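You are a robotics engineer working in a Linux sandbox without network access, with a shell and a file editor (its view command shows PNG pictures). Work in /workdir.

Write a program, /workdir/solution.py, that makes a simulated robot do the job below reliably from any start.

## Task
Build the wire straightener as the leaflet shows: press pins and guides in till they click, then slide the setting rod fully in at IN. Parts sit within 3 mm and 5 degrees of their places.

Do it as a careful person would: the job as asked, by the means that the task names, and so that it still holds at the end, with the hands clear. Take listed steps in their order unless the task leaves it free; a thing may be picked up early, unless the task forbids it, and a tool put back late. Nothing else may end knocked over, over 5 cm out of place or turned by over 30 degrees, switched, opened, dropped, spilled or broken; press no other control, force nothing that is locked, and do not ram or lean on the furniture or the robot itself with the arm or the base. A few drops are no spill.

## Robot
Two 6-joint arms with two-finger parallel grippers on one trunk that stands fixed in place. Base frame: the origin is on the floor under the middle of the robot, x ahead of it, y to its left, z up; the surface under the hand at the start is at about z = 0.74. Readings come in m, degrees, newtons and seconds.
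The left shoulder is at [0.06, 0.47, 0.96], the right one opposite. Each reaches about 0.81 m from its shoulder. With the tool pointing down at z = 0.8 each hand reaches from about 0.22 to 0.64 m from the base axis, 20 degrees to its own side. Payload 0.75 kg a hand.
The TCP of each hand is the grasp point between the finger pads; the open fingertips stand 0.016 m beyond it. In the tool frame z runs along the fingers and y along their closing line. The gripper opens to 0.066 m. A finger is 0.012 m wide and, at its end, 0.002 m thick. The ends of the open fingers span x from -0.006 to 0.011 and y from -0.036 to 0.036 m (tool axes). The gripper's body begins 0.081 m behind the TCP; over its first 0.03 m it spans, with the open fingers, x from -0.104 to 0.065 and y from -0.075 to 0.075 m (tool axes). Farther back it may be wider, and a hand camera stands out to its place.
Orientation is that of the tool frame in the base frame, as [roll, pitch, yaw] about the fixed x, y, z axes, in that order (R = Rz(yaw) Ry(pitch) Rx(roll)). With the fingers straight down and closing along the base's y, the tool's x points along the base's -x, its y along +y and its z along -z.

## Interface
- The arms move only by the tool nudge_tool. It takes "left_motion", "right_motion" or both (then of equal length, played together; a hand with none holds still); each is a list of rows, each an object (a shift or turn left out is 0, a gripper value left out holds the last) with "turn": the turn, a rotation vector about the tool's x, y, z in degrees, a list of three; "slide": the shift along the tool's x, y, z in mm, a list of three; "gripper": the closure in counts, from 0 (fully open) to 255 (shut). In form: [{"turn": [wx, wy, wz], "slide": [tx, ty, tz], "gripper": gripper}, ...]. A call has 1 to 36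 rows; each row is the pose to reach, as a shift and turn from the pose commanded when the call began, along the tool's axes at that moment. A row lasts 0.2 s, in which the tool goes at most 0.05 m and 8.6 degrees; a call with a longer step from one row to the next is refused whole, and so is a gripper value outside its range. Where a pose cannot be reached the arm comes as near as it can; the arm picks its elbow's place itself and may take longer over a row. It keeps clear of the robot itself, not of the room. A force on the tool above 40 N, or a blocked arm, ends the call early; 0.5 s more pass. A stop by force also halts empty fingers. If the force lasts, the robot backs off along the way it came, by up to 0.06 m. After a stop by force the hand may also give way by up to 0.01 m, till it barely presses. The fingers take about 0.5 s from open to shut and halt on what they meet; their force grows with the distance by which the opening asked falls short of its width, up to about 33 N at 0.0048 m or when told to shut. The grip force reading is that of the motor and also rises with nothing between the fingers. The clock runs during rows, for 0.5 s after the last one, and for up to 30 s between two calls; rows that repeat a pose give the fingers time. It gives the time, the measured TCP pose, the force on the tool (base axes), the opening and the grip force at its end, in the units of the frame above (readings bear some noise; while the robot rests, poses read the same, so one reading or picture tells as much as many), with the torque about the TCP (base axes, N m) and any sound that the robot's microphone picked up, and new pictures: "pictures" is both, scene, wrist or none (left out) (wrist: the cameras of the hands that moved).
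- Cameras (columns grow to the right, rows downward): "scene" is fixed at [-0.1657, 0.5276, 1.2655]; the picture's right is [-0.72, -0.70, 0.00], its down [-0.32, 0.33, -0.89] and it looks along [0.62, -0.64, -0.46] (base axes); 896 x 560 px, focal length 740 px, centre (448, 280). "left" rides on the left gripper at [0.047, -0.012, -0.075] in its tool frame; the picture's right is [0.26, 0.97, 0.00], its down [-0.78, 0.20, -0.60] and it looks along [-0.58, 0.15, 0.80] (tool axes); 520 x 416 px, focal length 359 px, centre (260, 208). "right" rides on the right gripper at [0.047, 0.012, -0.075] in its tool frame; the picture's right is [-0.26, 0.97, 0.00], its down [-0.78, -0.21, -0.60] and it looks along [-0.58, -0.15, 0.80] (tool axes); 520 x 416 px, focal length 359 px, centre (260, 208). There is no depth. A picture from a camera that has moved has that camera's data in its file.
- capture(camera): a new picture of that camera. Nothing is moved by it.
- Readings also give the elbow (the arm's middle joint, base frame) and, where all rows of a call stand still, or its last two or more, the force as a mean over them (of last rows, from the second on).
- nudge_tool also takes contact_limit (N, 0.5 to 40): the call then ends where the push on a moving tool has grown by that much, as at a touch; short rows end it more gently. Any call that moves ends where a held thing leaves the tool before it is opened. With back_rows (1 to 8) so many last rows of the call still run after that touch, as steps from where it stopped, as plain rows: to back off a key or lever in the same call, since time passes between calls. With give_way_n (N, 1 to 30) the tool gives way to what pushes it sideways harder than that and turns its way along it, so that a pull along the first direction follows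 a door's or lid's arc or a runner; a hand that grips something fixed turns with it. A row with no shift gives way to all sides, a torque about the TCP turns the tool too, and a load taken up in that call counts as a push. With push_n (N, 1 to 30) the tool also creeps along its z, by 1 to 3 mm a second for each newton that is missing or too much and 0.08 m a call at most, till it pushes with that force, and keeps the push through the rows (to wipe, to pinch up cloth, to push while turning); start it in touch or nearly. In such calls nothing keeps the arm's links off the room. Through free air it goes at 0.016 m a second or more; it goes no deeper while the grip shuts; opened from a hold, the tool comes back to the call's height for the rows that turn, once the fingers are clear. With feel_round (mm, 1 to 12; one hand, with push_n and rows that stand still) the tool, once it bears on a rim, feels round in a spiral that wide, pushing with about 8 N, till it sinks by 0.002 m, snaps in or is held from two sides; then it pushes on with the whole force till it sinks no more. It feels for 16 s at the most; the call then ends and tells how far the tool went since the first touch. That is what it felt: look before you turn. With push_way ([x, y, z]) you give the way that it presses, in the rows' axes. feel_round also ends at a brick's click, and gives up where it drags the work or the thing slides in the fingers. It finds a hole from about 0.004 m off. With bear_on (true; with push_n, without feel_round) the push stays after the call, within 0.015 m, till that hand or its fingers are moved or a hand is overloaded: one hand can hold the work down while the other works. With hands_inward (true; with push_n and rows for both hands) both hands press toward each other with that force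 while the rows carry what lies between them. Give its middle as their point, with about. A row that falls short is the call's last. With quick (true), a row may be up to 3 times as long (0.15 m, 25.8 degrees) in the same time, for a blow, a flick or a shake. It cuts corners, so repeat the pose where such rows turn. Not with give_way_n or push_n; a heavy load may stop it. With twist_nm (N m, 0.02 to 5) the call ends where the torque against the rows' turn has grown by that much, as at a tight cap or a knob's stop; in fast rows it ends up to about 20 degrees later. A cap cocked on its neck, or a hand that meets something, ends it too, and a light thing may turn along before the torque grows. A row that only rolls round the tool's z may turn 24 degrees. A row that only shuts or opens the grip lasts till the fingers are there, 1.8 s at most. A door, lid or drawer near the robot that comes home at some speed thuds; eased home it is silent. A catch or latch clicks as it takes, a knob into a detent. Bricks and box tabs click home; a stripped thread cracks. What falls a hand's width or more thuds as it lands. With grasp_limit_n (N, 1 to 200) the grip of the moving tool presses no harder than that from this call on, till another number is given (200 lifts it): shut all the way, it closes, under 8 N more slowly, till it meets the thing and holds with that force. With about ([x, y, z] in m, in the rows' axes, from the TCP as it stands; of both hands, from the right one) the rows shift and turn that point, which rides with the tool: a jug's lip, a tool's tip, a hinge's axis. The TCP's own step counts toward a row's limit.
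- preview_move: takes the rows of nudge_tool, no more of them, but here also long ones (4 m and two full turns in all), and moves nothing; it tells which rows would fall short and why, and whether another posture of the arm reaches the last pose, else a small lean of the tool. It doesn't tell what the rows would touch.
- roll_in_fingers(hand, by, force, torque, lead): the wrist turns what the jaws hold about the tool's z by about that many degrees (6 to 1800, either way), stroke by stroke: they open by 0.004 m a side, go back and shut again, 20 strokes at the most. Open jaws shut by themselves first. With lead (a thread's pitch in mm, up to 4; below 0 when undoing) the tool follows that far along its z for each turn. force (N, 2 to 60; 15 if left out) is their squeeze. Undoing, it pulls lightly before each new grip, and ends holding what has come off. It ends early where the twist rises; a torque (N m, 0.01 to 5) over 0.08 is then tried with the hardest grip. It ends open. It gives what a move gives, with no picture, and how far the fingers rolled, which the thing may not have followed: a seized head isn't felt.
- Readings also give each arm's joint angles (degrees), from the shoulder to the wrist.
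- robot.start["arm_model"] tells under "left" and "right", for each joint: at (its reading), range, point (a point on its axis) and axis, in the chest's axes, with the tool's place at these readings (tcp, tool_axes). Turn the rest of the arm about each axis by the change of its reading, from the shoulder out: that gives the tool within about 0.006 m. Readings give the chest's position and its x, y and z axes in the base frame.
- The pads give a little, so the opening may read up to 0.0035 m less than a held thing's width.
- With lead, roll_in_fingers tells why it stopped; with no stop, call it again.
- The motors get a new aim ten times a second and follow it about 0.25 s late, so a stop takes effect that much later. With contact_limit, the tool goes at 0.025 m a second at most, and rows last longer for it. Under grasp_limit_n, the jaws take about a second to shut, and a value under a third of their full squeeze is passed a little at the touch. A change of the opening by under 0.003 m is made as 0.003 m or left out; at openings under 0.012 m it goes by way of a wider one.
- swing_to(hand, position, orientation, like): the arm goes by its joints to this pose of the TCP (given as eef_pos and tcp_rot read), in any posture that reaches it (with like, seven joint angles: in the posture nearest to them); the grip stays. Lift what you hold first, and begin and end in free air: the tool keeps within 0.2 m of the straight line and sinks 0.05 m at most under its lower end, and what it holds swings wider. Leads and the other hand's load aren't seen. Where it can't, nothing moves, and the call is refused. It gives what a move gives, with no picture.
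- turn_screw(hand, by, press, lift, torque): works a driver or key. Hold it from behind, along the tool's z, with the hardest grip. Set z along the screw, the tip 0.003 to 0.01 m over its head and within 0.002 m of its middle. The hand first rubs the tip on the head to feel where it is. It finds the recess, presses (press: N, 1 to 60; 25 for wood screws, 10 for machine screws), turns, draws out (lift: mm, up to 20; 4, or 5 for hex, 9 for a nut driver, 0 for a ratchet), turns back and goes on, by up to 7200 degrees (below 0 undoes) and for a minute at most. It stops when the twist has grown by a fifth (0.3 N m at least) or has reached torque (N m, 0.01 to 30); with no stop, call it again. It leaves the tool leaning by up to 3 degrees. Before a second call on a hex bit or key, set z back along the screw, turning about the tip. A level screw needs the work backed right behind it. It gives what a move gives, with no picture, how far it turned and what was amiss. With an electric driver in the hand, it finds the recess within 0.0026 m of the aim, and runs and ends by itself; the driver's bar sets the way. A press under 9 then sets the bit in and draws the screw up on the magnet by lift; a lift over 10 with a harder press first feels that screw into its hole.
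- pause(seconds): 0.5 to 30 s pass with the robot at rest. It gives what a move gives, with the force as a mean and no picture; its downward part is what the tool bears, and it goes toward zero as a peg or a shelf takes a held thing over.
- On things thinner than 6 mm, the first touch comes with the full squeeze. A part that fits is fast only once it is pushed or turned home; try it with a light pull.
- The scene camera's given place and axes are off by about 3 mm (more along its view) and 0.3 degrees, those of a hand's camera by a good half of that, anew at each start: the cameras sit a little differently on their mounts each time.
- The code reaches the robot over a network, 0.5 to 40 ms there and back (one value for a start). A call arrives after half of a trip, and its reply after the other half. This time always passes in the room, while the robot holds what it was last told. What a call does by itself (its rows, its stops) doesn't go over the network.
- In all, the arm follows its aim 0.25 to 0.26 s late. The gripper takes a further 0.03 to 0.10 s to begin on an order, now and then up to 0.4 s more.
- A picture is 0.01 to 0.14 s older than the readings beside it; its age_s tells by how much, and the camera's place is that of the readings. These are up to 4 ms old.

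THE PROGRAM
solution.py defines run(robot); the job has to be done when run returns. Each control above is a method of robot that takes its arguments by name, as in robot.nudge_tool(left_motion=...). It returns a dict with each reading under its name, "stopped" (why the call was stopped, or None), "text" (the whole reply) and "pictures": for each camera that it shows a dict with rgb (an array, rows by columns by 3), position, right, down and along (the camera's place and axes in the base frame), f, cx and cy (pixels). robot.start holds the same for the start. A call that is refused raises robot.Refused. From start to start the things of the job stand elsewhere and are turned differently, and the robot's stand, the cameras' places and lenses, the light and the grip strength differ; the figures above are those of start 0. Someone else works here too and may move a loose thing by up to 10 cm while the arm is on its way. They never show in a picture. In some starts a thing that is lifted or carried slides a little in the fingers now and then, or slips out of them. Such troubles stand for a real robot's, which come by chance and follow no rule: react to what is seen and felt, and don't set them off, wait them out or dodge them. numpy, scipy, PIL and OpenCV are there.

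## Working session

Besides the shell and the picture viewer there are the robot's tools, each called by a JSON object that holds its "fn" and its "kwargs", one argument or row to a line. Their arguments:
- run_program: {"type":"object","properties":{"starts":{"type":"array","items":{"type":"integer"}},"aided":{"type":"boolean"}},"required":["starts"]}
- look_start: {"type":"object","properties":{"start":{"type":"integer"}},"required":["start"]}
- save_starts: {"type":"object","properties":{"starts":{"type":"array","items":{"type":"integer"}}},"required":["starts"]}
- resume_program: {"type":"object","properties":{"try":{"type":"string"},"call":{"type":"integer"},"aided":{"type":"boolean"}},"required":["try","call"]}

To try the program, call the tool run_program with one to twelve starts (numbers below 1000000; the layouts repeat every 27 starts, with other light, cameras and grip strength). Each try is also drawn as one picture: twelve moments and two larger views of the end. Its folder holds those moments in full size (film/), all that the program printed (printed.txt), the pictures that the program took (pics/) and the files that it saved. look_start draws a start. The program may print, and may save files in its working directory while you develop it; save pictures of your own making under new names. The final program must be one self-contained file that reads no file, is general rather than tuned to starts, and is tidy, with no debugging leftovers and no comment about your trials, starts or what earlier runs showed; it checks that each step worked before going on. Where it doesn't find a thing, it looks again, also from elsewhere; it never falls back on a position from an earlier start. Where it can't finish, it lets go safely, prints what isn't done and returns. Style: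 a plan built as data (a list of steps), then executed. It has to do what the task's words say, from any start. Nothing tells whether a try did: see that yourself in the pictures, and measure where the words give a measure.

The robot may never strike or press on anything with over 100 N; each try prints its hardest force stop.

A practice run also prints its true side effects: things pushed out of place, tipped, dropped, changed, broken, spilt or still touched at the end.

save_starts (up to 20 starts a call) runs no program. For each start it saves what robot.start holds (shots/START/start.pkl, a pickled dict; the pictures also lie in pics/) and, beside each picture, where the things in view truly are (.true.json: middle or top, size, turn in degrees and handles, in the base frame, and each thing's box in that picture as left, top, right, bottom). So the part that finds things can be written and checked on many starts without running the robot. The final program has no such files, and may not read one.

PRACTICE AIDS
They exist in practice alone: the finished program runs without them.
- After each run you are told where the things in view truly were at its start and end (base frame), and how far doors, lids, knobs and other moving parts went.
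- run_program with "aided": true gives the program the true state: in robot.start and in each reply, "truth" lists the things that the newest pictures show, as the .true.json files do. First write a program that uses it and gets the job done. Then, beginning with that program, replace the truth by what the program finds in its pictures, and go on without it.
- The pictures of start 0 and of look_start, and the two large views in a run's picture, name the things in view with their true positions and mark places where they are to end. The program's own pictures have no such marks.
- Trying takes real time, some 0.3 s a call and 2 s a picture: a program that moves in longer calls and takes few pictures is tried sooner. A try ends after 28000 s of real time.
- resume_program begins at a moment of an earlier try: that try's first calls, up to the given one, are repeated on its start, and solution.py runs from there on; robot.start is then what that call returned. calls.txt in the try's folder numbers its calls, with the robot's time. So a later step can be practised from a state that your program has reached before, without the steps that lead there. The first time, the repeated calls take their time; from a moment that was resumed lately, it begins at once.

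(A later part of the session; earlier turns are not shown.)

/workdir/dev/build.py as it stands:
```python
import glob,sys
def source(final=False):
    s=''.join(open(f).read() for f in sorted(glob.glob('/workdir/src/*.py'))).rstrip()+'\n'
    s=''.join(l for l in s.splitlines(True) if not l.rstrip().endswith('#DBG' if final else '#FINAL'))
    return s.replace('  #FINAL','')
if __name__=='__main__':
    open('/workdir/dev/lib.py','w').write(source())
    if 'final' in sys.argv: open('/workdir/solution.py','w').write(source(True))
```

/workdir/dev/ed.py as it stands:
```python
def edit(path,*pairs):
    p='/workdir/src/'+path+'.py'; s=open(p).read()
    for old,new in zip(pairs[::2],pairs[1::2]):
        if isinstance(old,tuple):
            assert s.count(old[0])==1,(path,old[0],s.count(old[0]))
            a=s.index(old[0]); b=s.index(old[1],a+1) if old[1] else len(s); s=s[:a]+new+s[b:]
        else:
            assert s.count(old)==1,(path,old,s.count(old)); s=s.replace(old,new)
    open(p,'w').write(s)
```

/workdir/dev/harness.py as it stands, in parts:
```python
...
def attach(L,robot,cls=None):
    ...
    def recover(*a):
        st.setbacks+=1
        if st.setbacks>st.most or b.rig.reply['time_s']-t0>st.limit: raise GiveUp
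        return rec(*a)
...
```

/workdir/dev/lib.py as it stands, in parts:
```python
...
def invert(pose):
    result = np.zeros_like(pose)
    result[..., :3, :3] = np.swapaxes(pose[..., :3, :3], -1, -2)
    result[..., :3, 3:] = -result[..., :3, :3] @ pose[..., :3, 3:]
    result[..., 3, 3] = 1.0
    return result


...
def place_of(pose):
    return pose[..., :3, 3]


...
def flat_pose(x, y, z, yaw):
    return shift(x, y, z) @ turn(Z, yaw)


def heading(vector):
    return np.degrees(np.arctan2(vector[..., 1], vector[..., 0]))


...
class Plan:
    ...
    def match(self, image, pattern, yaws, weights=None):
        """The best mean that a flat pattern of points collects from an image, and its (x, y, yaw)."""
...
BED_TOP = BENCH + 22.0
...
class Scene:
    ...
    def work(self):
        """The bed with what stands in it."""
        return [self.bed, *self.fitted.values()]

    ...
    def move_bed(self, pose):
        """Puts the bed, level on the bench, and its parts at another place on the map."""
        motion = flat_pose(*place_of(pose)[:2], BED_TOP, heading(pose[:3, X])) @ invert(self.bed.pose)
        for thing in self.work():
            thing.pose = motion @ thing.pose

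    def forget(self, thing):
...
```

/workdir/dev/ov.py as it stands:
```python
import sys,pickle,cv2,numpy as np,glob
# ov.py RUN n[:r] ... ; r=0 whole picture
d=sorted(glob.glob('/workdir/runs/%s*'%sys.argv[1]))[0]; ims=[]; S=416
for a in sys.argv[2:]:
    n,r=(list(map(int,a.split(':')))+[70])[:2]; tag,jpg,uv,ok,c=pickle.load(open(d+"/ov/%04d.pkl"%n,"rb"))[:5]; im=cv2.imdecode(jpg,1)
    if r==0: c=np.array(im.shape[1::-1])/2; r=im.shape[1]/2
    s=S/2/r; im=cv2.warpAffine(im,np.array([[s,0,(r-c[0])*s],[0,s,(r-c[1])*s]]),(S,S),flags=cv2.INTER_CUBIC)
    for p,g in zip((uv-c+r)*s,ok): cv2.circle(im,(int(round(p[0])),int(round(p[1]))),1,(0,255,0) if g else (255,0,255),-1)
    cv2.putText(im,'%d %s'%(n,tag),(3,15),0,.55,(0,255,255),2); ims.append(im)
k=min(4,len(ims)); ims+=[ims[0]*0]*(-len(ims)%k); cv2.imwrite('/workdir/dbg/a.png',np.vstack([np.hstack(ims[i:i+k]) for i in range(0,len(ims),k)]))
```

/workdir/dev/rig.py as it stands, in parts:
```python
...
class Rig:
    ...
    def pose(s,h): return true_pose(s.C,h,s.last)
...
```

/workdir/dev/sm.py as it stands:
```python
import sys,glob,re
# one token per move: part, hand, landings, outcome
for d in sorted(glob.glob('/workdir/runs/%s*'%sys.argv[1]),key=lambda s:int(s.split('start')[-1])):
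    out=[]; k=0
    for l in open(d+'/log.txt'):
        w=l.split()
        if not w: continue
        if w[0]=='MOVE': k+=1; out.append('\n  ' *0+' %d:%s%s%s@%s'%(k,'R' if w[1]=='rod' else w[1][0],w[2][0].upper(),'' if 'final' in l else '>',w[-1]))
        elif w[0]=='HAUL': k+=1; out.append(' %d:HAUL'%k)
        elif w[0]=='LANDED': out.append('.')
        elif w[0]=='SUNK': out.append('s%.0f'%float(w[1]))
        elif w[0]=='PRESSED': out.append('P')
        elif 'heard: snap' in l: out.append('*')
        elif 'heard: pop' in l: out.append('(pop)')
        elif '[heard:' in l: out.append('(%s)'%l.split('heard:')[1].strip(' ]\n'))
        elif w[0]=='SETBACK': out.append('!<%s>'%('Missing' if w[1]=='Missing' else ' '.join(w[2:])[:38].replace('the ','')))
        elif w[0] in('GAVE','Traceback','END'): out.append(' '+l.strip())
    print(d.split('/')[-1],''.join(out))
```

```bash
cd /workdir/dev; cp -r ../src ../old/v19; python - <<'E'
from ed import edit
edit('h_find','''        motion = flat_pose(*place_of(pose)[:2], BED_TOP, heading(pose[:3, X])) @ invert(self.bed.pose)
        for thing in self.work():
            thing.pose = motion @ thing.pose
''','''        before, self.bed.pose = self.bed.pose, flat_pose(*place_of(pose)[:2], BED_TOP, heading(pose[:3, X]))
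        for thing in self.fitted.values():
            thing.pose = self.bed.pose @ invert(before) @ thing.pose
''')
s=open('harness.py').read()
s=s.replace("""        if st.setbacks>st.most or""","""        st.msgs=getattr(st,'msgs',[])+[str(a[0].args[0])[:30]]
        if len(st.msgs)>3 and len(set(st.msgs[-4:]))==1: raise GiveUp
        if st.setbacks>st.most or""")
open('harness.py','w').write(s)
E
python build.py; cat sol_whole.py; diff sol_whole.py ../solution.py; grep -n "invert(" ../src/*.py | grep -v "#DBG" | grep " = " | grep "pose = " | cut -c1-170
```

```text
import sys; sys.path.insert(0,'/workdir/dev')
import harness
def run(robot):
    L=harness.load(); st=harness.attach(L,robot); L.Builder=lambda robot:st.b
    harness.guarded(st,lambda:L.run(robot))
../src/h_find.py:89:            thing.pose = self.bed.pose @ invert(before) @ thing.pose
../src/m_work.py:123:            hold.part.pose = invert(tool) @ found.pose
../src/m_work.py:131:        hold.part.pose = hold.part.pose @ invert(turned)
../src/m_work.py:293:            hold.part.pose = invert(tool) @ own.pose
../src/m_work.py:446:        self.hold.seat, self.hold.part.pose = seat, invert(move.arm.tool()) @ thing.pose
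```

{"fn": "run_program", "kwargs": {
  "starts": [2,5,7,13,25,4]
}}

```text
start 2: the program ran to its end; ended at 2144 s after 1540 calls; force stops 0; side effects: none; picture: runs/021_start2/film.png
truly, at the start (base frame, m): orange straightener bed middle [0.49, -0.055, 0.751], turned -90.0 degrees; long bronze bush middle [0.281, 0.032, 0.75], turned -20.0 degrees; white grooved roller middle [0.569, 0.22, 0.747], turned -98.0 degrees; long bronze bush middle [0.281, 0.235, 0.75], turned -69.0 degrees; white grooved roller middle [0.337, 0.166, 0.763], turned 159.0 degrees; long bronze bush middle [0.608, 0.048, 0.75], turned -91.0 degrees; white grooved roller middle [0.482, 0.162, 0.763], turned -165.0 degrees; long bronze bush middle [0.338, 0.232, 0.75], turned 32.0 degrees; white grooved roller middle [0.273, 0.183, 0.755], turned 68.0 degrees; long bronze bush middle [0.403, -0.129, 0.75], turned -2.0 degrees; white grooved roller middle [0.565, 0.029, 0.747], turned -91.0 degrees; red-handled setting rod middle [0.351, -0.052, 0.77], turned 178.0 degrees; steel axle pin middle [0.283, -0.154, 0.749], turned 64.0 degrees; steel axle pin middle [0.317, -0.344, 0.749], turned 98.0 degrees; steel axle pin middle [0.394, -0.212, 0.764], turned 53.0 degrees; steel axle pin middle [0.382, -0.353, 0.749], turned -43.0 degrees
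truly, at the end (base frame, m): orange straightener bed middle [0.49, -0.055, 0.751], turned -90.0 degrees; white grooved roller middle [0.472, -0.03, 0.769], turned -13.0 degrees; white grooved roller middle [0.508, -0.105, 0.769], turned -113.0 degrees; white grooved roller middle [0.508, -0.055, 0.769], turned -169.0 degrees; white grooved roller middle [0.507, -0.005, 0.769], turned -162.0 degrees; white grooved roller middle [0.472, -0.08, 0.769], turned 98.0 degrees; red-handled setting rod middle [0.49, -0.044, 0.769], turned -180.0 degrees; steel axle pin middle [0.473, -0.03, 0.768], turned -55.0 degrees; steel axle pin middle [0.507, -0.055, 0.768], turned 158.0 degrees; steel axle pin middle [0.507, -0.105, 0.768], turned -177.0 degrees; steel axle pin middle [0.507, -0.005, 0.768], turned -132.0 degrees; steel axle pin middle [0.473, -0.08, 0.769], turned -128.0 degrees; brass wire guide middle [0.49, -0.134, 0.765], turned -90.0 degrees; brass wire guide middle [0.49, 0.024, 0.765], turned 90.0 degrees; white top bearing middle [0.38, -0.437, 0.756], turned 34.0 degrees; black timer cam middle [0.439, -0.439, 0.762], turned -98.0 degrees
The wire straightener is built.

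start 5: the program ran to its end; ended at 1890 s after 1233 calls; force stops 2, the hardest at 44 N; side effects: none; picture: runs/021_start5/film.png
truly, at the start (base frame, m): orange straightener bed middle [0.58, -0.117, 0.751], turned -102.0 degrees; long bronze bush middle [0.298, 0.062, 0.75], turned -152.0 degrees; white grooved roller middle [0.349, 0.0, 0.747], turned -70.0 degrees; long bronze bush middle [0.454, -0.087, 0.75], turned -155.0 degrees; white grooved roller middle [0.468, -0.198, 0.747], turned -104.0 degrees; long bronze bush middle [0.535, 0.011, 0.75], turned 92.0 degrees; white grooved roller middle [0.458, 0.115, 0.763], turned -21.0 degrees; long bronze bush middle [0.391, 0.106, 0.766], turned 156.0 degrees; white grooved roller middle [0.309, 0.122, 0.747], turned -11.0 degrees; long bronze bush middle [0.528, 0.091, 0.766], turned 170.0 degrees; white grooved roller middle [0.63, 0.162, 0.755], turned 16.0 degrees; red-handled setting rod middle [0.394, -0.107, 0.77], turned 180.0 degrees; steel axle pin middle [0.338, -0.269, 0.749], turned 77.0 degrees; steel axle pin middle [0.43, -0.413, 0.749], turned -5.0 degrees; steel axle pin middle [0.444, -0.262, 0.764], turned 53.0 degrees; steel axle pin middle [0.444, -0.328, 0.764], turned -75.0 degrees
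truly, at the end (base frame, m): orange straightener bed middle [0.534, -0.127, 0.751], turned -95.0 degrees; white grooved roller middle [0.552, -0.129, 0.769], turned -31.0 degrees; long bronze bush middle [0.547, -0.178, 0.768], turned -161.0 degrees; white grooved roller middle [0.555, -0.079, 0.769], turned 21.0 degrees; white grooved roller middle [0.519, -0.101, 0.769], turned -175.0 degrees; long bronze bush middle [0.556, -0.079, 0.768], turned 138.0 degrees; white grooved roller middle [0.547, -0.179, 0.769], turned 43.0 degrees; white grooved roller middle [0.514, -0.151, 0.769], turned 161.0 degrees; red-handled setting rod middle [0.535, -0.116, 0.77], turned -4.0 degrees; steel axle pin middle [0.515, -0.151, 0.768], turned -157.0 degrees; steel axle pin middle [0.519, -0.101, 0.768], turned 153.0 degrees; steel axle pin middle [0.556, -0.079, 0.769], turned -87.0 degrees; steel axle pin middle [0.547, -0.178, 0.768], turned -48.0 degrees; steel axle pin middle [0.551, -0.129, 0.768], turned -103.0 degrees; brass wire guide middle [0.527, -0.206, 0.767], turned -96.0 degrees; brass wire guide middle [0.541, -0.048, 0.765], turned 85.0 degrees
GAVE UP (dev limit)

start 7: the program ran to its end; ended at 1254 s after 705 calls; force stops 0; side effects: straightener pin0 on the floor; picture: runs/021_start7/film.png
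truly, at the start (base frame, m): orange straightener bed middle [0.552, 0.145, 0.751], turned -89.0 degrees; long bronze bush middle [0.482, 0.223, 0.75], turned 76.0 degrees; white grooved roller middle [0.617, 0.448, 0.747], turned 69.0 degrees; long bronze bush middle [0.319, 0.211, 0.75], turned 47.0 degrees; white grooved roller middle [0.642, 0.167, 0.747], turned 131.0 degrees; long bronze bush middle [0.492, 0.298, 0.766], turned -10.0 degrees; white grooved roller middle [0.298, 0.422, 0.757], turned -133.0 degrees; long bronze bush middle [0.697, 0.404, 0.75], turned -107.0 degrees; white grooved roller middle [0.45, 0.063, 0.747], turned 98.0 degrees; long bronze bush middle [0.592, 0.272, 0.748], turned 8.0 degrees; white grooved roller middle [0.627, 0.389, 0.757], turned -88.0 degrees; red-handled setting rod middle [0.382, 0.163, 0.77], turned 174.0 degrees; steel axle pin middle [0.323, 0.023, 0.749], turned 18.0 degrees; steel axle pin middle [0.384, -0.137, 0.749], turned 0.0 degrees; steel axle pin middle [0.444, -0.012, 0.764], turned 53.0 degrees; steel axle pin middle [0.568, -0.15, 0.749], turned 173.0 degrees
truly, at the end (base frame, m): orange straightener bed middle [0.552, 0.145, 0.751], turned -89.0 degrees; white grooved roller middle [0.569, 0.145, 0.769], turned 109.0 degrees; white grooved roller middle [0.535, 0.12, 0.769], turned 149.0 degrees; white grooved roller middle [0.57, 0.095, 0.769], turned -112.0 degrees; white grooved roller middle [0.568, 0.195, 0.769], turned 139.0 degrees; long bronze bush middle [0.534, 0.17, 0.768], turned -31.0 degrees; white grooved roller middle [0.533, 0.17, 0.769], turned 175.0 degrees; red-handled setting rod middle [0.382, 0.163, 0.77], turned 174.0 degrees; steel axle pin middle [0.568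, 0.195, 0.768], turned 151.0 degrees; steel axle pin middle [0.57, 0.095, 0.768], turned 63.0 degrees; steel axle pin middle [0.535, 0.12, 0.768], turned 141.0 degrees; steel axle pin middle [0.569, 0.145, 0.768], turned -100.0 degrees; brass wire guide middle [0.468, -0.175, 0.746], turned 126.0 degrees; brass wire guide middle [0.57, -0.023, 0.762], turned -136.0 degrees; blue kit board middle [0.381, 0.155, 0.756], turned -96.0 degrees; blue kit board middle [0.46, 0.357, 0.748], turned -87.0 degrees
GAVE UP (dev limit)

start 13: the program ran to its end; ended at 1239 s after 820 calls; force stops 0; side effects: none; picture: runs/021_start13/film.png
truly, at the start (base frame, m): orange straightener bed middle [0.496, -0.001, 0.751], turned -85.0 degrees; long bronze bush middle [0.271, 0.289, 0.75], turned -106.0 degrees; white grooved roller middle [0.32, 0.27, 0.747], turned -167.0 degrees; long bronze bush middle [0.452, 0.208, 0.766], turned 25.0 degrees; white grooved roller middle [0.619, 0.238, 0.747], turned -173.0 degrees; long bronze bush middle [0.283, -0.081, 0.75], turned 144.0 degrees; white grooved roller middle [0.554, 0.162, 0.763], turned -10.0 degrees; long bronze bush middle [0.376, 0.084, 0.75], turned 82.0 degrees; white grooved roller middle [0.271, 0.028, 0.747], turned -131.0 degrees; long bronze bush middle [0.266, 0.108, 0.75], turned 157.0 degrees; white grooved roller middle [0.565, 0.268, 0.757], turned -1.0 degrees; red-handled setting rod middle [0.344, -0.007, 0.77], turned -180.0 degrees; steel axle pin middle [0.332, -0.162, 0.764], turned 158.0 degrees; steel axle pin middle [0.311, -0.302, 0.749], turned -122.0 degrees; steel axle pin middle [0.394, -0.162, 0.764], turned 53.0 degrees; steel axle pin middle [0.45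, -0.31, 0.749], turned -5.0 degrees
truly, at the end (base frame, m): orange straightener bed middle [0.496, -0.001, 0.751], turned -85.0 degrees; white grooved roller middle [0.476, 0.022, 0.769], turned 64.0 degrees; white grooved roller middle [0.481, -0.028, 0.769], turned 154.0 degrees; white grooved roller middle [0.509, 0.05, 0.769], turned -21.0 degrees; white grooved roller middle [0.519, -0.049, 0.769], turned 153.0 degrees; white grooved roller middle [0.514, 0.001, 0.769], turned 141.0 degrees; red-handled setting rod middle [0.495, 0.01, 0.769], turned 5.0 degrees; steel axle pin middle [0.509, 0.05, 0.768], turned -58.0 degrees; steel axle pin middle [0.481, -0.027, 0.768], turned 147.0 degrees; steel axle pin middle [0.514, 0.001, 0.768], turned -157.0 degrees; steel axle pin middle [0.477, 0.022, 0.768], turned -148.0 degrees; steel axle pin middle [0.518, -0.049, 0.768], turned -118.0 degrees; brass wire guide middle [0.489, 0.078, 0.765], turned 95.0 degrees; brass wire guide middle [0.504, -0.08, 0.765], turned -85.0 degrees; yellow timer cam middle [0.379, -0.451, 0.763], turned -72.0 degrees; white top bearing middle [0.38, -0.387, 0.756], turned 34.0 degrees
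The wire straightener is built.

start 25: the program ran to its end; ended at 1479 s after 1031 calls; force stops 0; side effects: none; picture: runs/021_start25/film.png
truly, at the start (base frame, m): orange straightener bed middle [0.551, 0.039, 0.751], turned -80.0 degrees; long bronze bush middle [0.314, 0.097, 0.75], turned 81.0 degrees; white grooved roller middle [0.348, 0.151, 0.755], turned -120.0 degrees; long bronze bush middle [0.466, 0.165, 0.766], turned -164.0 degrees; white grooved roller middle [0.652, 0.112, 0.747], turned 3.0 degrees; long bronze bush middle [0.499, -0.114, 0.75], turned 2.0 degrees; white grooved roller middle [0.311, 0.319, 0.747], turned -69.0 degrees; long bronze bush middle [0.63, -0.047, 0.75], turned 68.0 degrees; white grooved roller middle [0.342, 0.242, 0.757], turned 121.0 degrees; long bronze bush middle [0.685, 0.311, 0.75], turned -125.0 degrees; white grooved roller middle [0.436, 0.227, 0.763], turned -28.0 degrees; red-handled setting rod middle [0.394, 0.043, 0.77], turned 180.0 degrees; steel axle pin middle [0.32, -0.06, 0.749], turned 119.0 degrees; steel axle pin middle [0.328, -0.19, 0.749], turned -99.0 degrees; steel axle pin middle [0.475, -0.156, 0.764], turned 46.0 degrees; steel axle pin middle [0.467, -0.221, 0.764], turned -82.0 degrees
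truly, at the end (base frame, m): orange straightener bed middle [0.551, 0.039, 0.751], turned -81.0 degrees; white grooved roller middle [0.568, 0.042, 0.769], turned 19.0 degrees; white grooved roller middle [0.53, 0.06, 0.769], turned 25.0 degrees; white grooved roller middle [0.538, 0.011, 0.769], turned 125.0 degrees; white grooved roller middle [0.577, -0.008, 0.769], turned 26.0 degrees; long bronze bush middle [0.568, 0.042, 0.768], turned -139.0 degrees; white grooved roller middle [0.56, 0.091, 0.769], turned 127.0 degrees; red-handled setting rod middle [0.549, 0.051, 0.769], turned -171.0 degrees; steel axle pin middle [0.53, 0.06, 0.768], turned -119.0 degrees; steel axle pin middle [0.576, -0.008, 0.768], turned -151.0 degrees; steel axle pin middle [0.538, 0.011, 0.768], turned 164.0 degrees; steel axle pin middle [0.568, 0.041, 0.769], turned 41.0 degrees; steel axle pin middle [0.56, 0.091, 0.768], turned 66.0 degrees; brass wire guide middle [0.538, 0.117, 0.765], turned 99.0 degrees; brass wire guide middle [0.564, -0.039, 0.765], turned -81.0 degrees; blue kit board middle [0.504, 0.229, 0.748], turned -91.0 degrees
The wire straightener is built.

start 4: the program ran to its end; ended at 2009 s after 1108 calls; force stops 0; side effects: straightener rod on the floor; picture: runs/021_start4/film.png
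truly, at the start (base frame, m): orange straightener bed middle [0.551, -0.079, 0.751], turned 26.0 degrees; long bronze bush middle [0.642, 0.232, 0.75], turned 123.0 degrees; white grooved roller middle [0.519, 0.21, 0.757], turned -171.0 degrees; long bronze bush middle [0.473, 0.022, 0.75], turned 17.0 degrees; white grooved roller middle [0.529, 0.051, 0.747], turned 120.0 degrees; long bronze bush middle [0.584, -0.22, 0.766], turned 97.0 degrees; white grooved roller middle [0.585, 0.072, 0.763], turned -10.0 degrees; long bronze bush middle [0.38, 0.115, 0.766], turned 171.0 degrees; white grooved roller middle [0.34, 0.062, 0.757], turned -72.0 degrees; long bronze bush middle [0.533, 0.119, 0.766], turned 61.0 degrees; white grooved roller middle [0.59, 0.198, 0.763], turned 40.0 degrees; red-handled setting rod middle [0.394, -0.058, 0.77], turned 178.0 degrees; steel axle pin middle [0.327, -0.288, 0.749], turned -92.0 degrees; steel axle pin middle [0.37, -0.377, 0.749], turned -48.0 degrees; steel axle pin middle [0.444, -0.212, 0.764], turned 53.0 degrees; steel axle pin middle [0.436, -0.341, 0.749], turned 171.0 degrees
truly, at the end (base frame, m): orange straightener bed middle [0.5, -0.069, 0.751], turned 58.0 degrees; white grooved roller middle [0.485, -0.059, 0.769], turned 124.0 degrees; white grooved roller middle [0.527, -0.056, 0.769], turned 142.0 degrees; white grooved roller middle [0.501, -0.099, 0.769], turned 9.0 degrees; white grooved roller middle [0.512, -0.017, 0.769], turned 110.0 degrees; white grooved roller middle [0.459, -0.102, 0.769], turned 112.0 degrees; steel axle pin middle [0.459, -0.102, 0.768], turned -24.0 degrees; steel axle pin middle [0.501, -0.099, 0.769], turned -92.0 degrees; steel axle pin middle [0.512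, -0.017, 0.77], turned -98.0 degrees; steel axle pin middle [0.485, -0.059, 0.769], turned -51.0 degrees; steel axle pin middle [0.528, -0.057, 0.768], turned -88.0 degrees; brass wire guide middle [0.542, -0.002, 0.765], turned -122.0 degrees; brass wire guide middle [0.458, -0.136, 0.765], turned 58.0 degrees; red timer cam middle [0.368, -0.438, 0.762], turned -101.0 degrees; flanged bronze bush middle [0.37, -0.503, 0.754], turned -84.0 degrees; white top bearing middle [0.43, -0.437, 0.756], turned 34.0 degrees
GAVE UP (dev limit)
```

```bash
cd /workdir; python dev/sm.py 021
```

```text
021_start2  1:bR@74.s4 2:bR@147.s4 3:bL@192.s4 4:bL@253.s4 5:bL@300..s4 6:rL@354.....s2!<roller does not go in> 7:rR@507.s15 8:rL@556....s0.s0!<roller does not go in> 9:rL@675.s0.s0.s-0.s0.!<roller does not go in> 10:rL@830!<fingers do not get to roller> 11:rL@884.s14 12:rL@939.s0.s0...!<roller does not go in> 13:rR@1062.s14 14:rL@1114.s14 15:rL@1171.s0..s0..s0!<roller does not go in> 16:rR@1307!<roller has slid in fingers>!<Missing> 17:rR@1375.s16 18:pR@1427.s21*P 19:pR@1501.s27*P 20:pR@1571.s20*P 21:pR@1649.s23*P 22:pR>@1721 23:pR@1760.s20*P 24:gR@1837.s8*P 25:gR>@1908 26:gR@1944.s8*P 27:RL@2016(pop)P*P END cpu 328 sim 2144 calls 1540
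021_start4  1:bR@65.s4 2:bR@143.s4 3:bR@180.s4 4:bL>@217 5:bR@248.s4 6:bL@293.s4 7:rR@346.s15 8:rR@402.s16 9:rL@449.s15 10:rL>@494 11:rR@522.s15 12:rL@565..s14 13:pR@628.s20*P 14:pR@713.s21*P 15:pR@782.s25*P 16:pR@852.s20*P 17:pR@929.s22*P 18:HAUL!<bed is not where it was> 19:HAUL!<bed is not where it was> 20:gR>@1098!<guide lies otherwise than thought> 21:gR>@1161 22:gR@1194.s7*P 23:gR>@1284 24:gR@1309.s6*P 25:RR>@1385(thud, thud)!<Missing>!<Missing>!<Missing>!<Missing>!<no grip takes a rod to its seat>!<no grip takes a rod to its seat>!<no grip takes a rod to its seat>!<no grip takes a rod to its seat> GAVE UP END cpu 437 sim 2009 calls 1108
021_start5  1:bR@71.s4 2:bR@156..s4 3:bR@216.s4 4:bR@258.s4 5:bR@308.s4 6:rR@355.s15 7:rR@403.s16 8:rR@449.s16 9:rR@499.s14 10:rL>@541!<roller has slid in fingers> 11:rL>@607 12:rR@639.s16 13:pR@688.s20*P 14:pR@764..s20*P 15:pR@838.s21*P 16:pR@910..s24*P 17:pR>@1009 18:pR@1043.s1.s19*P 19:HAUL 20:gR@1164.s9*P 21:gR>@1236!<guide lies otherwise than thought> 22:gR>@1267!<guide lies otherwise than thought> 23:gR>@1305 24:gL@1341!<stopped in row 5 (left hand): held> 25:gL@1388.s6P!<guide was not heard to go home>PP!<stopped in row 1 (right hand): for>P!<stopped in row 2 (right hand): for>P*P 26:RL@1690!<right arm fell short> 27:HAUL 28:RL@1787(pop)!<no free way for left arm>!<no free way for left arm>!<no free way for left arm>!<no free way for left arm> GAVE UP END cpu 264 sim 1890 calls 1233
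021_start7  1:bL@63.s4 2:bL@138.s4 3:bL@184.s4 4:bL@225.s4 5:bL@268!<Missing> 6:bL>@302 7:bL@346.s4 8:rL@393.s15 9:rL@444.s16 10:rL@500.s15 11:rL@547.s15 12:rL@592.s16 13:pL@643.s20*P 14:pL@708.s20*P 15:pL@778(thud, thud)!<stopped in row 5 (left hand): held>!<Missing> 16:pR>@898 17:pL@930.s20*P 18:pR>@1010 19:pL@1041.s20*P!<Missing> 20:pL>@1120!<Missing>!<no grip takes a pin to its seat>!<no grip takes a pin to its seat>!<no grip takes a pin to its seat>!<no grip takes a pin to its seat> GAVE UP END cpu 224 sim 1254 calls 705
021_start13  1:bR@63.s4 2:bL@136.s4 3:bL@190.s5 4:bL@244.s4 5:bL@291.s4 6:rR@328.s16 7:rL@382.s14 8:rL@437.s14 9:rL@484.s15 10:rL@528.s16 11:pR@578.s20*P 12:pR@650.s20*P 13:pR@722.s20*P 14:pR@803.s21*P 15:pR@876.s20*P 16:gR@952.s7*P 17:gR>@1025 18:gL@1064.s1.s6*P 19:RL@1170 END cpu 172 sim 1239 calls 820
021_start25  1:bR@61.s5 2:bL@129.s4 3:bL@174.s5 4:bR@218.s4 5:bR>@262 6:bL@292.s4 7:rL@336.s15 8:rL@386.s14 9:rL@431..s15 10:rL@498.s15 11:rL@545.s15 12:pR@603.s20*P 13:pR@684.s20*P 14:pR@770!<pin has slid in fingers> 15:pL@842.s24*P 16:pR@913.s20*P 17:pR@987.s20*P 18:gR>@1063 19:gR@1092.s8*P 20:gR>@1160 21:gL@1189.....!<guide does not go in> 22:gL@1352.s7*P 23:RL@1419 END cpu 215 sim 1478 calls 1031
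```

```bash
cd /workdir/runs; for d in 020_start2 021_start*; do echo $d pics $(ls $d/pics | grep -c png); python - $d <<'E'
import sys,os,re,time
d=sys.argv[1]; t0=os.path.getmtime(d+'/ov/0001.pkl'); out=[]; want=None
for l in open(d+'/log.txt'):
    if l.startswith('MOVE'): want=(l.split()[1][0],l.split()[-1])
    m=re.match(r'\s+#(\d+) c(\d+)',l)
    if m and want: out.append('%s%s/c%s:%.0f'%(*want,m.group(2),os.path.getmtime(d+'/ov/%04d.pkl'%int(m.group(1)))-t0)); want=None
print(time.ctime(t0),' '.join(out))
E
done; ls -la --time-style=full-iso 021_start13 | head -20
```

```text
020_start2 pics 407
Sat Dec 26 12:53:18 2026 b73/c27:0 b147/c58:76 b185/c84:146 b245/c124:257 b296/c161:354 r336/c188:441 r381/c218:552 r425/c244:646 r474/c276:742 r530/c309:858 p584/c351:995 p657/c404:1218 p730/c456:1429 p805/c511:1655
021_start13 pics 187
Sat Dec 26 13:59:35 2026 b63/c27:0 b136/c54:92 b190/c90:191 b244/c129:304 b291/c154:386 r328/c179:457 r382/c208:582 r437/c241:697 r484/c275:796 r528/c308:902 p578/c344:1038 p650/c403:1257 p722/c456:1479 p803/c515:1700 p876/c565:1909 g952/c614:2149 g1025/c665:2329 g1064/c687:2395 r1170/c769:2648
021_start2 pics 357
Sat Dec 26 13:59:58 2026 b74/c27:0 b147/c56:82 b192/c94:171 b253/c135:292 b300/c165:375 r354/c207:499 r507/c341:849 r556/c372:942 r675/c473:1257 r830/c599:1647 r884/c622:1723 r939/c660:1865 r1062/c764:2183 r1114/c796:2285 r1171/c829:2426 r1307/c946:2762 r1375/c979:2850 p1427/c1008:2931 p1501/c1062:3113 p1571/c1112:3324 p1649/c1171:3576 p1721/c1227:3804 p1760/c1252:3857 g1837/c1316:4113 g1908/c1365:4269 g1944/c1390:4336 r2016/c1439:4532
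021_start25 pics 238
Sat Dec 26 13:59:46 2026 b61/c27:0 b129/c54:78 b174/c82:159 b218/c114:245 b262/c141:331 b292/c163:385 r336/c193:467 r386/c224:590 r431/c255:701 r498/c313:867 r545/c342:978 p603/c388:1147 p684/c441:1392 p770/c504:1664 p842/c538:1785 p913/c587:2007 p987/c640:2235 g1063/c696:2472 g1092/c714:2519 g1160/c767:2712 g1189/c789:2756 g1352/c923:3339 r1419/c978:3508
021_start4 pics 311
Sat Dec 26 13:59:28 2026 b65/c27:0 b143/c68:95 b180/c97:166 b217/c128:245 b248/c149:293 b293/c178:374 r346/c221:483 r402/c256:604 r449/c290:715 r494/c318:814 r522/c339:868 r565/c368:956 p628/c418:1127 p713/c483:1407 p782/c539:1646 p852/c593:1874 p929/c656:2115 g1098/c761:2713 g1161/c789:2797 g1194/c805:2835 g1284/c889:3027 g1309/c905:3062 r1385/c965:3226
021_start5 pics 289
Sat Dec 26 14:00:09 2026 b71/c27:0 b156/c70:111 b216/c114:225 b258/c148:314 b308/c184:401 r355/c210:489 r403/c237:597 r449/c269:695 r499/c304:804 r541/c332:911 r607/c362:1025 r639/c381:1093 p688/c412:1207 p764/c467:1452 p838/c529:1704 p910/c586:1962 p1009/c661:2264 p1043/c679:2311 g1164/c776:2758 g1236/c826:2891 g1267/c839:2933 g1305/c852:2975 g1341/c871:3022 g1388/c890:3087 r1690/c1112:3904 r1787/c1159:4119
021_start7 pics 209
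Sat Dec 26 14:00:02 2026 b63/c27:0 b138/c63:94 b184/c97:168 b225/c123:249 b268/c151:333 b302/c164:395 b346/c186:459 r393/c219:561 r444/c245:661 r500/c282:765 r547/c312:854 r592/c342:954 p643/c374:1078 p708/c426:1299 p778/c482:1520 p898/c526:1713 p930/c547:1768 p1010/c602:1977 p1041/c623:2029 p1120/c680:2258
total 12552
drwxr-xr-x  5 agent agent     4096 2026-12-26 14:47:44.733814539 +0000 .
drwxr-xr-x 70 agent agent     4096 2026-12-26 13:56:13.881814539 +0000 ..
-rw-r--r--  1 agent agent   323667 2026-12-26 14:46:40.989814539 +0000 calls.pkl
-rw-r--r--  1 agent agent    18652 1970-01-01 00:00:00.000000000 +0000 calls.txt
drwxr-xr-x  2 agent agent     4096 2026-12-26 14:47:44.001814539 +0000 film
-rw-r--r--  1 agent agent  1543363 1970-01-01 00:00:00.000000000 +0000 film.png
-rw-r--r--  1 agent agent   140062 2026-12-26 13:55:40.497678616 +0000 lib.py
-rw-r--r--  1 agent agent    46289 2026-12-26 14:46:40.993814539 +0000 log.txt
-rw-r--r--  1 agent agent 10626622 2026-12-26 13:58:34.949814539 +0000 map.pkl
drwxr-xr-x  2 agent agent    12288 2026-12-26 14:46:35.269814539 +0000 ov
drwxr-xr-x  2 agent agent    20480 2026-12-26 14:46:34.485713542 +0000 pics
-rw-r--r--  1 agent agent    78036 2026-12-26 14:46:35.277814539 +0000 points.pkl
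-rw-r--r--  1 agent agent       32 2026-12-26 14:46:40.949814539 +0000 printed.txt
-rw-r--r--  1 agent agent      199 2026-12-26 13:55:38.731865804 +0000 solution.py
```

```bash
cd /workdir; cat dev/mv.sh; head -30 runs/021_start2/log.txt | cut -c1-150 | grep -v search; dev/mv.sh 021_start2 6 "track|settle|#" 150 | head -120
```

```text
#!/bin/bash
# mv.sh RUN n [exclude]: the log of the n-th move
awk -v n=$2 '/^MOVE|^HAUL/{k++} k==n{print}' /workdir/runs/$1/log.txt | grep -vE "${3:-track|settle}" | sed -E 's/\[ +/[/g; s/  +/ /g; s/\. /.0 /g' | awk '/^ #/{printf "%s",$1; next} /^ (aim|sink|bear|track|settle)/{ if($1==p){$1=""; printf " |%s",$0} else {p=$1; printf "\n%s",$0}; next} {p=""; printf "\n%s ",$0}' | cut -c1-${4:-420}; echo
MAP missing [0, 0, 0, 0, 0] bed [491. -55. 762.] -89.86
POINT c25 t74  done 0
POINT c25 t74 ('bush', 4) done 0
MOVE bush right [282.   31.8 750. ] final worth 19.8 tilt 5 t 74
  refit bush [-0.2 -0.   0.2] 0.77 85
      #1 c27
    track [ 0.4  1.7 -0.6] [-0.1  0.1 -0.  -0.1  0.  -0.1] [1.0, 0.2, 2.7]
    track [2.6 0.7 3.2] [-0.2 -0.1 -0.2 -0.1  0.  -0.2] [-3.2, -7.8, 2.7]
    track [ 1.1 -0.4  1.1] [-0.1 -0.2 -0.1 -0.1 -0.2 -0.2] [-3.8, -7.3, 2.4]
    settle [ 1.1 -0.4  1.1]
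  gripped 14.9 of 16.0 from 36.0 [ 1.1 -0.4  1.1]

MOVE roller left [274.0 183.2 754.7] final worth 14.7 tilt 22 t 354 
 refit roller [-0.7 -0.1 -0.8] 0.76 81 
 gripped 32.7 of 34.0 from 54.0 [0.5 -1.1 0.2] 
 gauge [0.0 0.2 -1.6 0.6 -0.1 -0.7] 0.74 0.77 54 
 gauge [-1.2 0.1 4.8 0.6 2.4 -0.7] 0.66 0.82 47 
 bed [0.4 0.5 0.0 -0.1 -0.4 -0.3] 0.77 183 
 post across 0.93 shown 1.00 at 180 room 45 of 501 
 aim [-0.1 -0.3] -0.5 0.4 | [0.1 -0.8] -3.6 0.7
 gauge [0.2 0.4 -0.2 -0.2 0.1 0.3] 0.78 0.75 48 
 cross 0.00 [60 80 83 97 122 136 131 120 110 98 69] [-2.0 -0.2 4.7] 0.80 46 0.68 77 
 bed [-0.6 -0.6 0.3 0.1 -0.2 0.4] 0.72 221 
 bed [-0.8 -0.2 -0.8 -0.1 0.4 -0.4] 0.58 194 
 under [0.7 0.7 0.2 -3.1 3.9 0.0 ] 0.73 27 
 under [0.0 0.0 0.0 0.0 0.0 0.] 0.00 0 
 ENTRY [0.1 -1.3 -3.2] [0.2 0.7 -9.8] [1.2 -3.2 -3.7] 
 aim [1.8 -3.9] -3.7 3.8 | [-1.3 -2.6] -13.7 0.6 | [0.6 0.2] -17.2 0.9
 sink 19.4 lag -0.55 | 18.2 lag -0.43 | 17.3 lag -0.20 | 16.5 lag -0.10 | 12.5 lag -0.06 | 11.4 lag -0.03 | 7.2 lag -0.01 | 3.8 lag -0.06 | 1.6 lag 0.
 LANDED roller [-2.1 0.4 -1.0 ] tilt 53 
 gauge [-0.5 0.2 0.9 0.0 -0.0 -0.0 ] 0.80 0.76 46 
 cross 0.00 [61 84 86 98 121 136 131 117 106 99 72] [-2.5 0.8 4.8] 0.79 47 0.67 77 
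 bed [-0.0 -0.0 0.4 0.1 -0.3 -0.1] 0.75 181 
 bed [-0.6 0.1 -0.3 0.2 0.4 -0.4] 0.63 188 
 under [0.0 0.2 -0.3 5.4 -7.3 -0.0 ] 0.70 15 
 under [0.0 0.0 0.0 0.0 0.0 0.] 0.00 0 
 ENTRY [-1.1 3.7 1.5] [1.1 3.2 -4.5] [1.7 -0.0 0.6] 
 aim [1.8 -0.4] -0.8 2.2 | [1.7 -1.3] -2.2 0.8 | [-1.7 -1.0 ] -7.9 1.5 | [-0.4 -0.6] -7.4 1.7
 gauge [0.3 -0.2 -0.5 -0.0 -0.1 -0.0 ] 0.75 0.75 48 
 cross 0.00 [59 83 88 99 120 134 130 119 106 96 70] [-2.9 0.6 4.5] 0.80 46 0.67 76 
 bed [0.0 -0.1 0.1 0.1 -0.2 0.1] 0.76 214 
 bed [-0.2 0.5 0.1 -0.3 0.1 -0.4] 0.63 197 
 under [0.2 0.3 -0.2 0.1 0.1 -0.0 ] 0.72 66 
 under [0.0 0.0 0.0 0.0 0.0 0.] 0.00 0 
 ENTRY [-3.1 1.2 -7.4] [-0.1 0.8 -12.1] [0.1 -2.2 -8.1] 
 aim [1.3 -3.7] -8.1 4.7 | [-0.2 -1.5] -19.9 1.9 | [0.7 0.4] -25.1 1.0 | [0.4 0.5] -25.5 0.8 | [0.4 -0.5] -24.9 1.9 | [-2.8 -2.2] -22.6 0.7 | [0.5 -1.
 sink 26.3 lag -0.53 | 24.8 lag -0.29 | 24.7 lag -0.08 | 23.3 lag 0.00 | 17.0 lag -0.18 | 15.9 lag -0.10 | 10.6 lag -0.20 | 8.6 lag -0.07 | 8.5 lag 0.
 LANDED roller [-1.0 1.8 -1.1] tilt 53 
 gauge [-0.1 -0.3 0.1 0.1 0.1 -0.1] 0.79 0.74 48 
 cross 0.00 [60 81 83 99 126 140 133 119 106 100 76] [-2.3 0.2 5.0 ] 0.81 48 0.70 77 
 bed [-0.1 0.0 0.3 -0.0 -0.3 -0.2] 0.74 188 
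 bed [0.0 0.2 -0.0 0.3 0.2 -0.2] 0.61 183 
 under [0.4 0.5 -0.0 -0.8 -0.2 0.0 ] 0.77 9 
 under [0.0 0.0 0.0 0.0 0.0 0.] 0.00 0 
 ENTRY [-2.2 2.2 2.1] [0.1 1.7 -3.6] [0.6 -1.5 1.3] 
 aim [1.0 -0.8] 0.0 1.5 | [1.3 -1.8] -1.6 0.9 | [1.6 -1.7] -8.7 1.3 | [-0.8 -1.5] -11.8 1.1
 gauge [0.5 -0.3 -0.9 -0.1 0.0 0.1] 0.82 0.71 48 
 cross 0.00 [61 81 86 101 125 138 132 123 113 98 66] [-1.7 -0.2 4.0 ] 0.83 46 0.68 78 
 bed [0.2 0.5 0.2 -0.1 -0.3 -0.2] 0.78 181 
 bed [-0.1 0.0 -0.2 -0.2 0.0 0.1] 0.59 197 
 under [0.3 0.2 -0.2 -0.4 0.1 0.0 ] 0.75 66 
 under [0.0 0.0 0.0 0.0 0.0 0.] 0.00 0 
 ENTRY [-2.8 0.3 -11.9] [-1.2 0.8 -16.4] [-0.8 -2.2 -12.4] 
 aim [1.1 -4.3] -12.4 2.8 | [0.4 -1.4] -23.5 1.6 | [-1.1 0.7] -29.1 1.2 | [-0.8 0.7] -29.0 1.1 | [1.7 0.1] -27.2 0.4 | [-0.6 -0.7] -28.9 0.8 | [-1.2 -
 sink 29.2 lag -0.57 | 28.3 lag -0.36 | 28.5 lag -0.13 | 28.7 lag 0.05 | 25.5 lag -0.10 | 21.9 lag -0.08 | 18.5 lag -0.14 | 18.5 lag 0.04 | 17.6 lag 0
 LANDED roller [1.8 -0.1 13.1] tilt 53 
 gauge [0.0 0.1 -0.0 -0.0 -0.0 0.0 ] 0.82 0.74 48 
 cross 0.00 [55 75 80 98 123 137 133 123 111 97 68] [-1.6 0.4 3.7] 0.82 46 0.70 76 
 bed [0.3 -0.2 0.5 -0.3 -0.3 0.2] 0.80 161 
 bed [-0.5 0.5 0.2 -0.3 0.3 -0.1] 0.62 198 
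 under [0.5 0.3 -0.2 -0.0 -0.3 -0.0 ] 0.73 67 
 under [0.0 -0.0 0.0 0.0 0.0 0.] 0.00 0 
 ENTRY [-3.8 2.2 -12.4] [-2.2 2.5 -16.6] [-1.8 -0.3 -12.9] 
 aim [-0.4 -2.4] -0.5 0.9 | [-0.5 -2.8] -2.0 1.3 | [0.9 -0.9] -4.3 1.7
 gauge [0.1 0.1 -0.1 -0.0 0.1 0.0 ] 0.79 0.68 46 
 cross 0.00 [59 81 85 100 124 137 130 120 109 93 65] [-1.6 -0.4 4.7] 0.79 46 0.68 80 
 bed [-0.4 -0.2 0.2 0.1 -0.2 0.1] 0.77 224 
 bed [-0.4 0.1 -0.7 -0.0 0.4 -0.2] 0.63 197 
 under [0.6 0.5 0.1 1.2 -2.0 -0.0 ] 0.71 43 
 under [0.0 0.0 0.0 0.0 0.0 0.] 0.00 0 
 ENTRY [-0.2 -0.4 -4.1] [1.0 0.4 -10.2] [1.8 -3.3 -4.8] 
 aim [2.5 -4.1] -4.8 3.8 | [-0.3 -1.1] -19.5 0.6 | [-0.5 1.0 ] -23.1 0.6 | [-0.1 0.4] -22.3 1.7
 sink 23.5 lag -0.61 | 22.1 lag -0.36 | 21.6 lag -0.14 | 21.8 lag 0.06 | 17.3 lag 0.03 | 16.1 lag 0.16 | 15.5 lag 0.40
 LANDED roller [1.0 -1.3 12.9] tilt 53 
 gauge [-0.1 -0.2 0.2 0.1 -0.1 -0.1] 0.78 0.72 46 
 cross 0.00 [59 79 82 96 121 136 132 122 108 95 69] [-1.7 0.4 4.1] 0.80 48 0.68 77 
 bed [0.2 -0.1 0.3 -0.4 -0.3 -0.1] 0.77 151 
 bed [-0.7 0.2 -0.5 -0.2 0.2 -0.1] 0.63 196 
 under [0.4 0.3 -0.2 0.2 0.1 -0.0 ] 0.68 67 
 under [0.0 0.0 0.0 0.0 0.0 0.] 0.00 0 
 ENTRY [-3.0 4.0 -12.5] [-1.5 4.7 -17.5] [-1.0 1.5 -13.0 ] 
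 aim [0.8 -0.7] -2.3 1.1
 gauge [0.1 0.0 -0.1 -0.0 0.0 0.0 ] 0.76 0.71 47 
 cross 0.00 [59 81 86 101 122 134 127 115 105 93 66] [-1.6 0.1 4.7] 0.79 46 0.68 78 
 bed [-0.1 -0.1 -0.1 0.1 -0.2 0.0 ] 0.77 207 
 bed [-0.1 0.5 0.4 0.3 -0.0 -0.0 ] 0.60 194 
 under [0.7 0.6 -0.1 1.4 -1.1 -0.0 ] 0.83 24 
 under [0.0 0.0 0.0 0.0 0.0 0.] 0.00 0 
 ENTRY [-0.2 -0.6 -2.5] [1.5 -0.3 -6.8] [1.8 -3.0 -3.0 ] 
 aim [2.3 -3.5] -3.0 2.1 | [2.6 -1.6] -10.2 1.1 | [0.1 -0.2] -17.6 1.4
 sink 18.5 lag -0.60 | 16.4 lag -0.40 | 15.2 lag -0.14 | 15.1 lag 0.06 | 14.4 lag 0.27
 LANDED roller [1.0 -0.1 11.8] tilt 53 
 gauge [0.2 -0.1 -0.3 -0.0 -0.0 0.1] 0.83 0.71 46 
 cross 0.00 [60 81 87 103 126 138 132 120 108 95 67] [-1.5 0.0 3.6] 0.83 46 0.69 76 
 bed [0.0 0.4 0.1 -0.0 -0.4 -0.2] 0.78 176 
 bed [-0.5 0.1 -0.3 -0.3 0.1 0.0 ] 0.60 200 
 under [0.3 0.3 -0.2 0.1 -0.1 -0.0 ] 0.72 66 
 under [-0.0 0.0 0.0 0.0 0.0 0.] 0.00 0 
 ENTRY [-2.6 2.2 -11.2] [-1.1 2.9 -15.4] [-0.7 0.1 -11.6] 
 bear 2 [-1.4 1.7 6.0 ] [-0.4, 0.7, 1.3] | 2 [-1.7 2.3 0.1] [-2.7, 2.7, 2.8] | 2 [-0.7 0.6 -0.9] [-5.9, 5.3, 7.5] | 2 [-0.4 0.3 -1.0 ] [-6.4, 5.6, 7.9
 SUNK 1.5 of 14.0 
SETBACK Setback the roller does not go in 
 gauge [-0.3 0.1 0.5 0.0 -0.1 -0.1] 0.79 0.81 47 
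 gauge [0.2 0.0 -0.1 -0.2 -0.2 0.2] 0.80 0.70 46 
 sink 1.7 lag 0.34
 refit roller [-0.5 3.7 0.0 ] 0.73 71 
 refind bed [0.4 -0.6 -0.2 0.0 -0.0 0.4] 0.62 1323 
 bed [-0.4 0.2 -0.2 -0.2 0.1 -0.1] 0.72 447 
 bed [0.5 0.1 -0.7 -0.1 -0.2 0.2] 0.64 433 
 bed [-0.1 0.3 -0.8 0.7 0.4 0.3] 0.60 443 
 CHECK roller [1.3 0.2 0.3] 0.20 236 3 
 CHECK bush [-0.2 0.5 1.6] 0.73 165 3 
 CHECK bush [-0.1 0.3 0.9] 0.70 162 3 
 CHECK bush [0.0 0.1 1.1] 0.60 162 3 
 CHECK bush [-0.4 0.5 0.7] 0.66 162 3 
 CHECK bush [-0.0 0.5 2.0 ] 0.66 164 3 
REVIEW missing [0, 0, 0, 0, 0] bed [490.8 -55.2 762.0 ] -89.88 
POINT c339 t507 ('roller', 9) done 5 
```

```bash
cd /workdir; awk '/^MOVE/{k++} k==6' runs/021_start2/log.txt | grep -B1 "#" | grep -v "^--" | paste - - | cut -c1-120 | head -16; python dev/ov.py 021_start2 $(awk '/^MOVE/{k++} k==6' runs/021_start2/log.txt | grep "#" | head -8 | sed -E 's/ +#([0-9]+).*/\1:130/')
```

```text
  refit roller [-0.7 -0.1 -0.8] 0.76 81	      #73 c207
  gauge [ 0.   0.2 -1.6  0.6 -0.1 -0.7] 0.74 0.77 54	      #74 c213
  gauge [-1.2  0.1  4.8  0.6  2.4 -0.7] 0.66 0.82 47	      #75 c214
  bed [ 0.4  0.5  0.  -0.1 -0.4 -0.3] 0.77 183	      #76 c214
  gauge [ 0.2  0.4 -0.2 -0.2  0.1  0.3] 0.78 0.75 48	      #77 c219
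  cross 0.00 [ 60  80  83  97 122 136 131 120 110  98  69] [-2.  -0.2  4.7] 0.80 46 0.68 77	      #78 c219
  bed [-0.6 -0.6  0.3  0.1 -0.2  0.4] 0.72 221	      #79 c219
  bed [-0.8 -0.2 -0.8 -0.1  0.4 -0.4] 0.58 194	      #80 c219
    under [ 0.7  0.7  0.2 -3.1  3.9  0. ] 0.73 27	      #81 c219
    under [0. 0. 0. 0. 0. 0.] 0.00 0	      #82 c219
  gauge [-0.5  0.2  0.9  0.  -0.  -0. ] 0.80 0.76 46	      #83 c233
  cross 0.00 [ 61  84  86  98 121 136 131 117 106  99  72] [-2.5  0.8  4.8] 0.79 47 0.67 77	      #84 c233
  bed [-0.  -0.   0.4  0.1 -0.3 -0.1] 0.75 181	      #85 c233
  bed [-0.6  0.1 -0.3  0.2  0.4 -0.4] 0.63 188	      #86 c233
    under [ 0.   0.2 -0.3  5.4 -7.3 -0. ] 0.70 15	      #87 c233
    under [0. 0. 0. 0. 0. 0.] 0.00 0	      #88 c233
```

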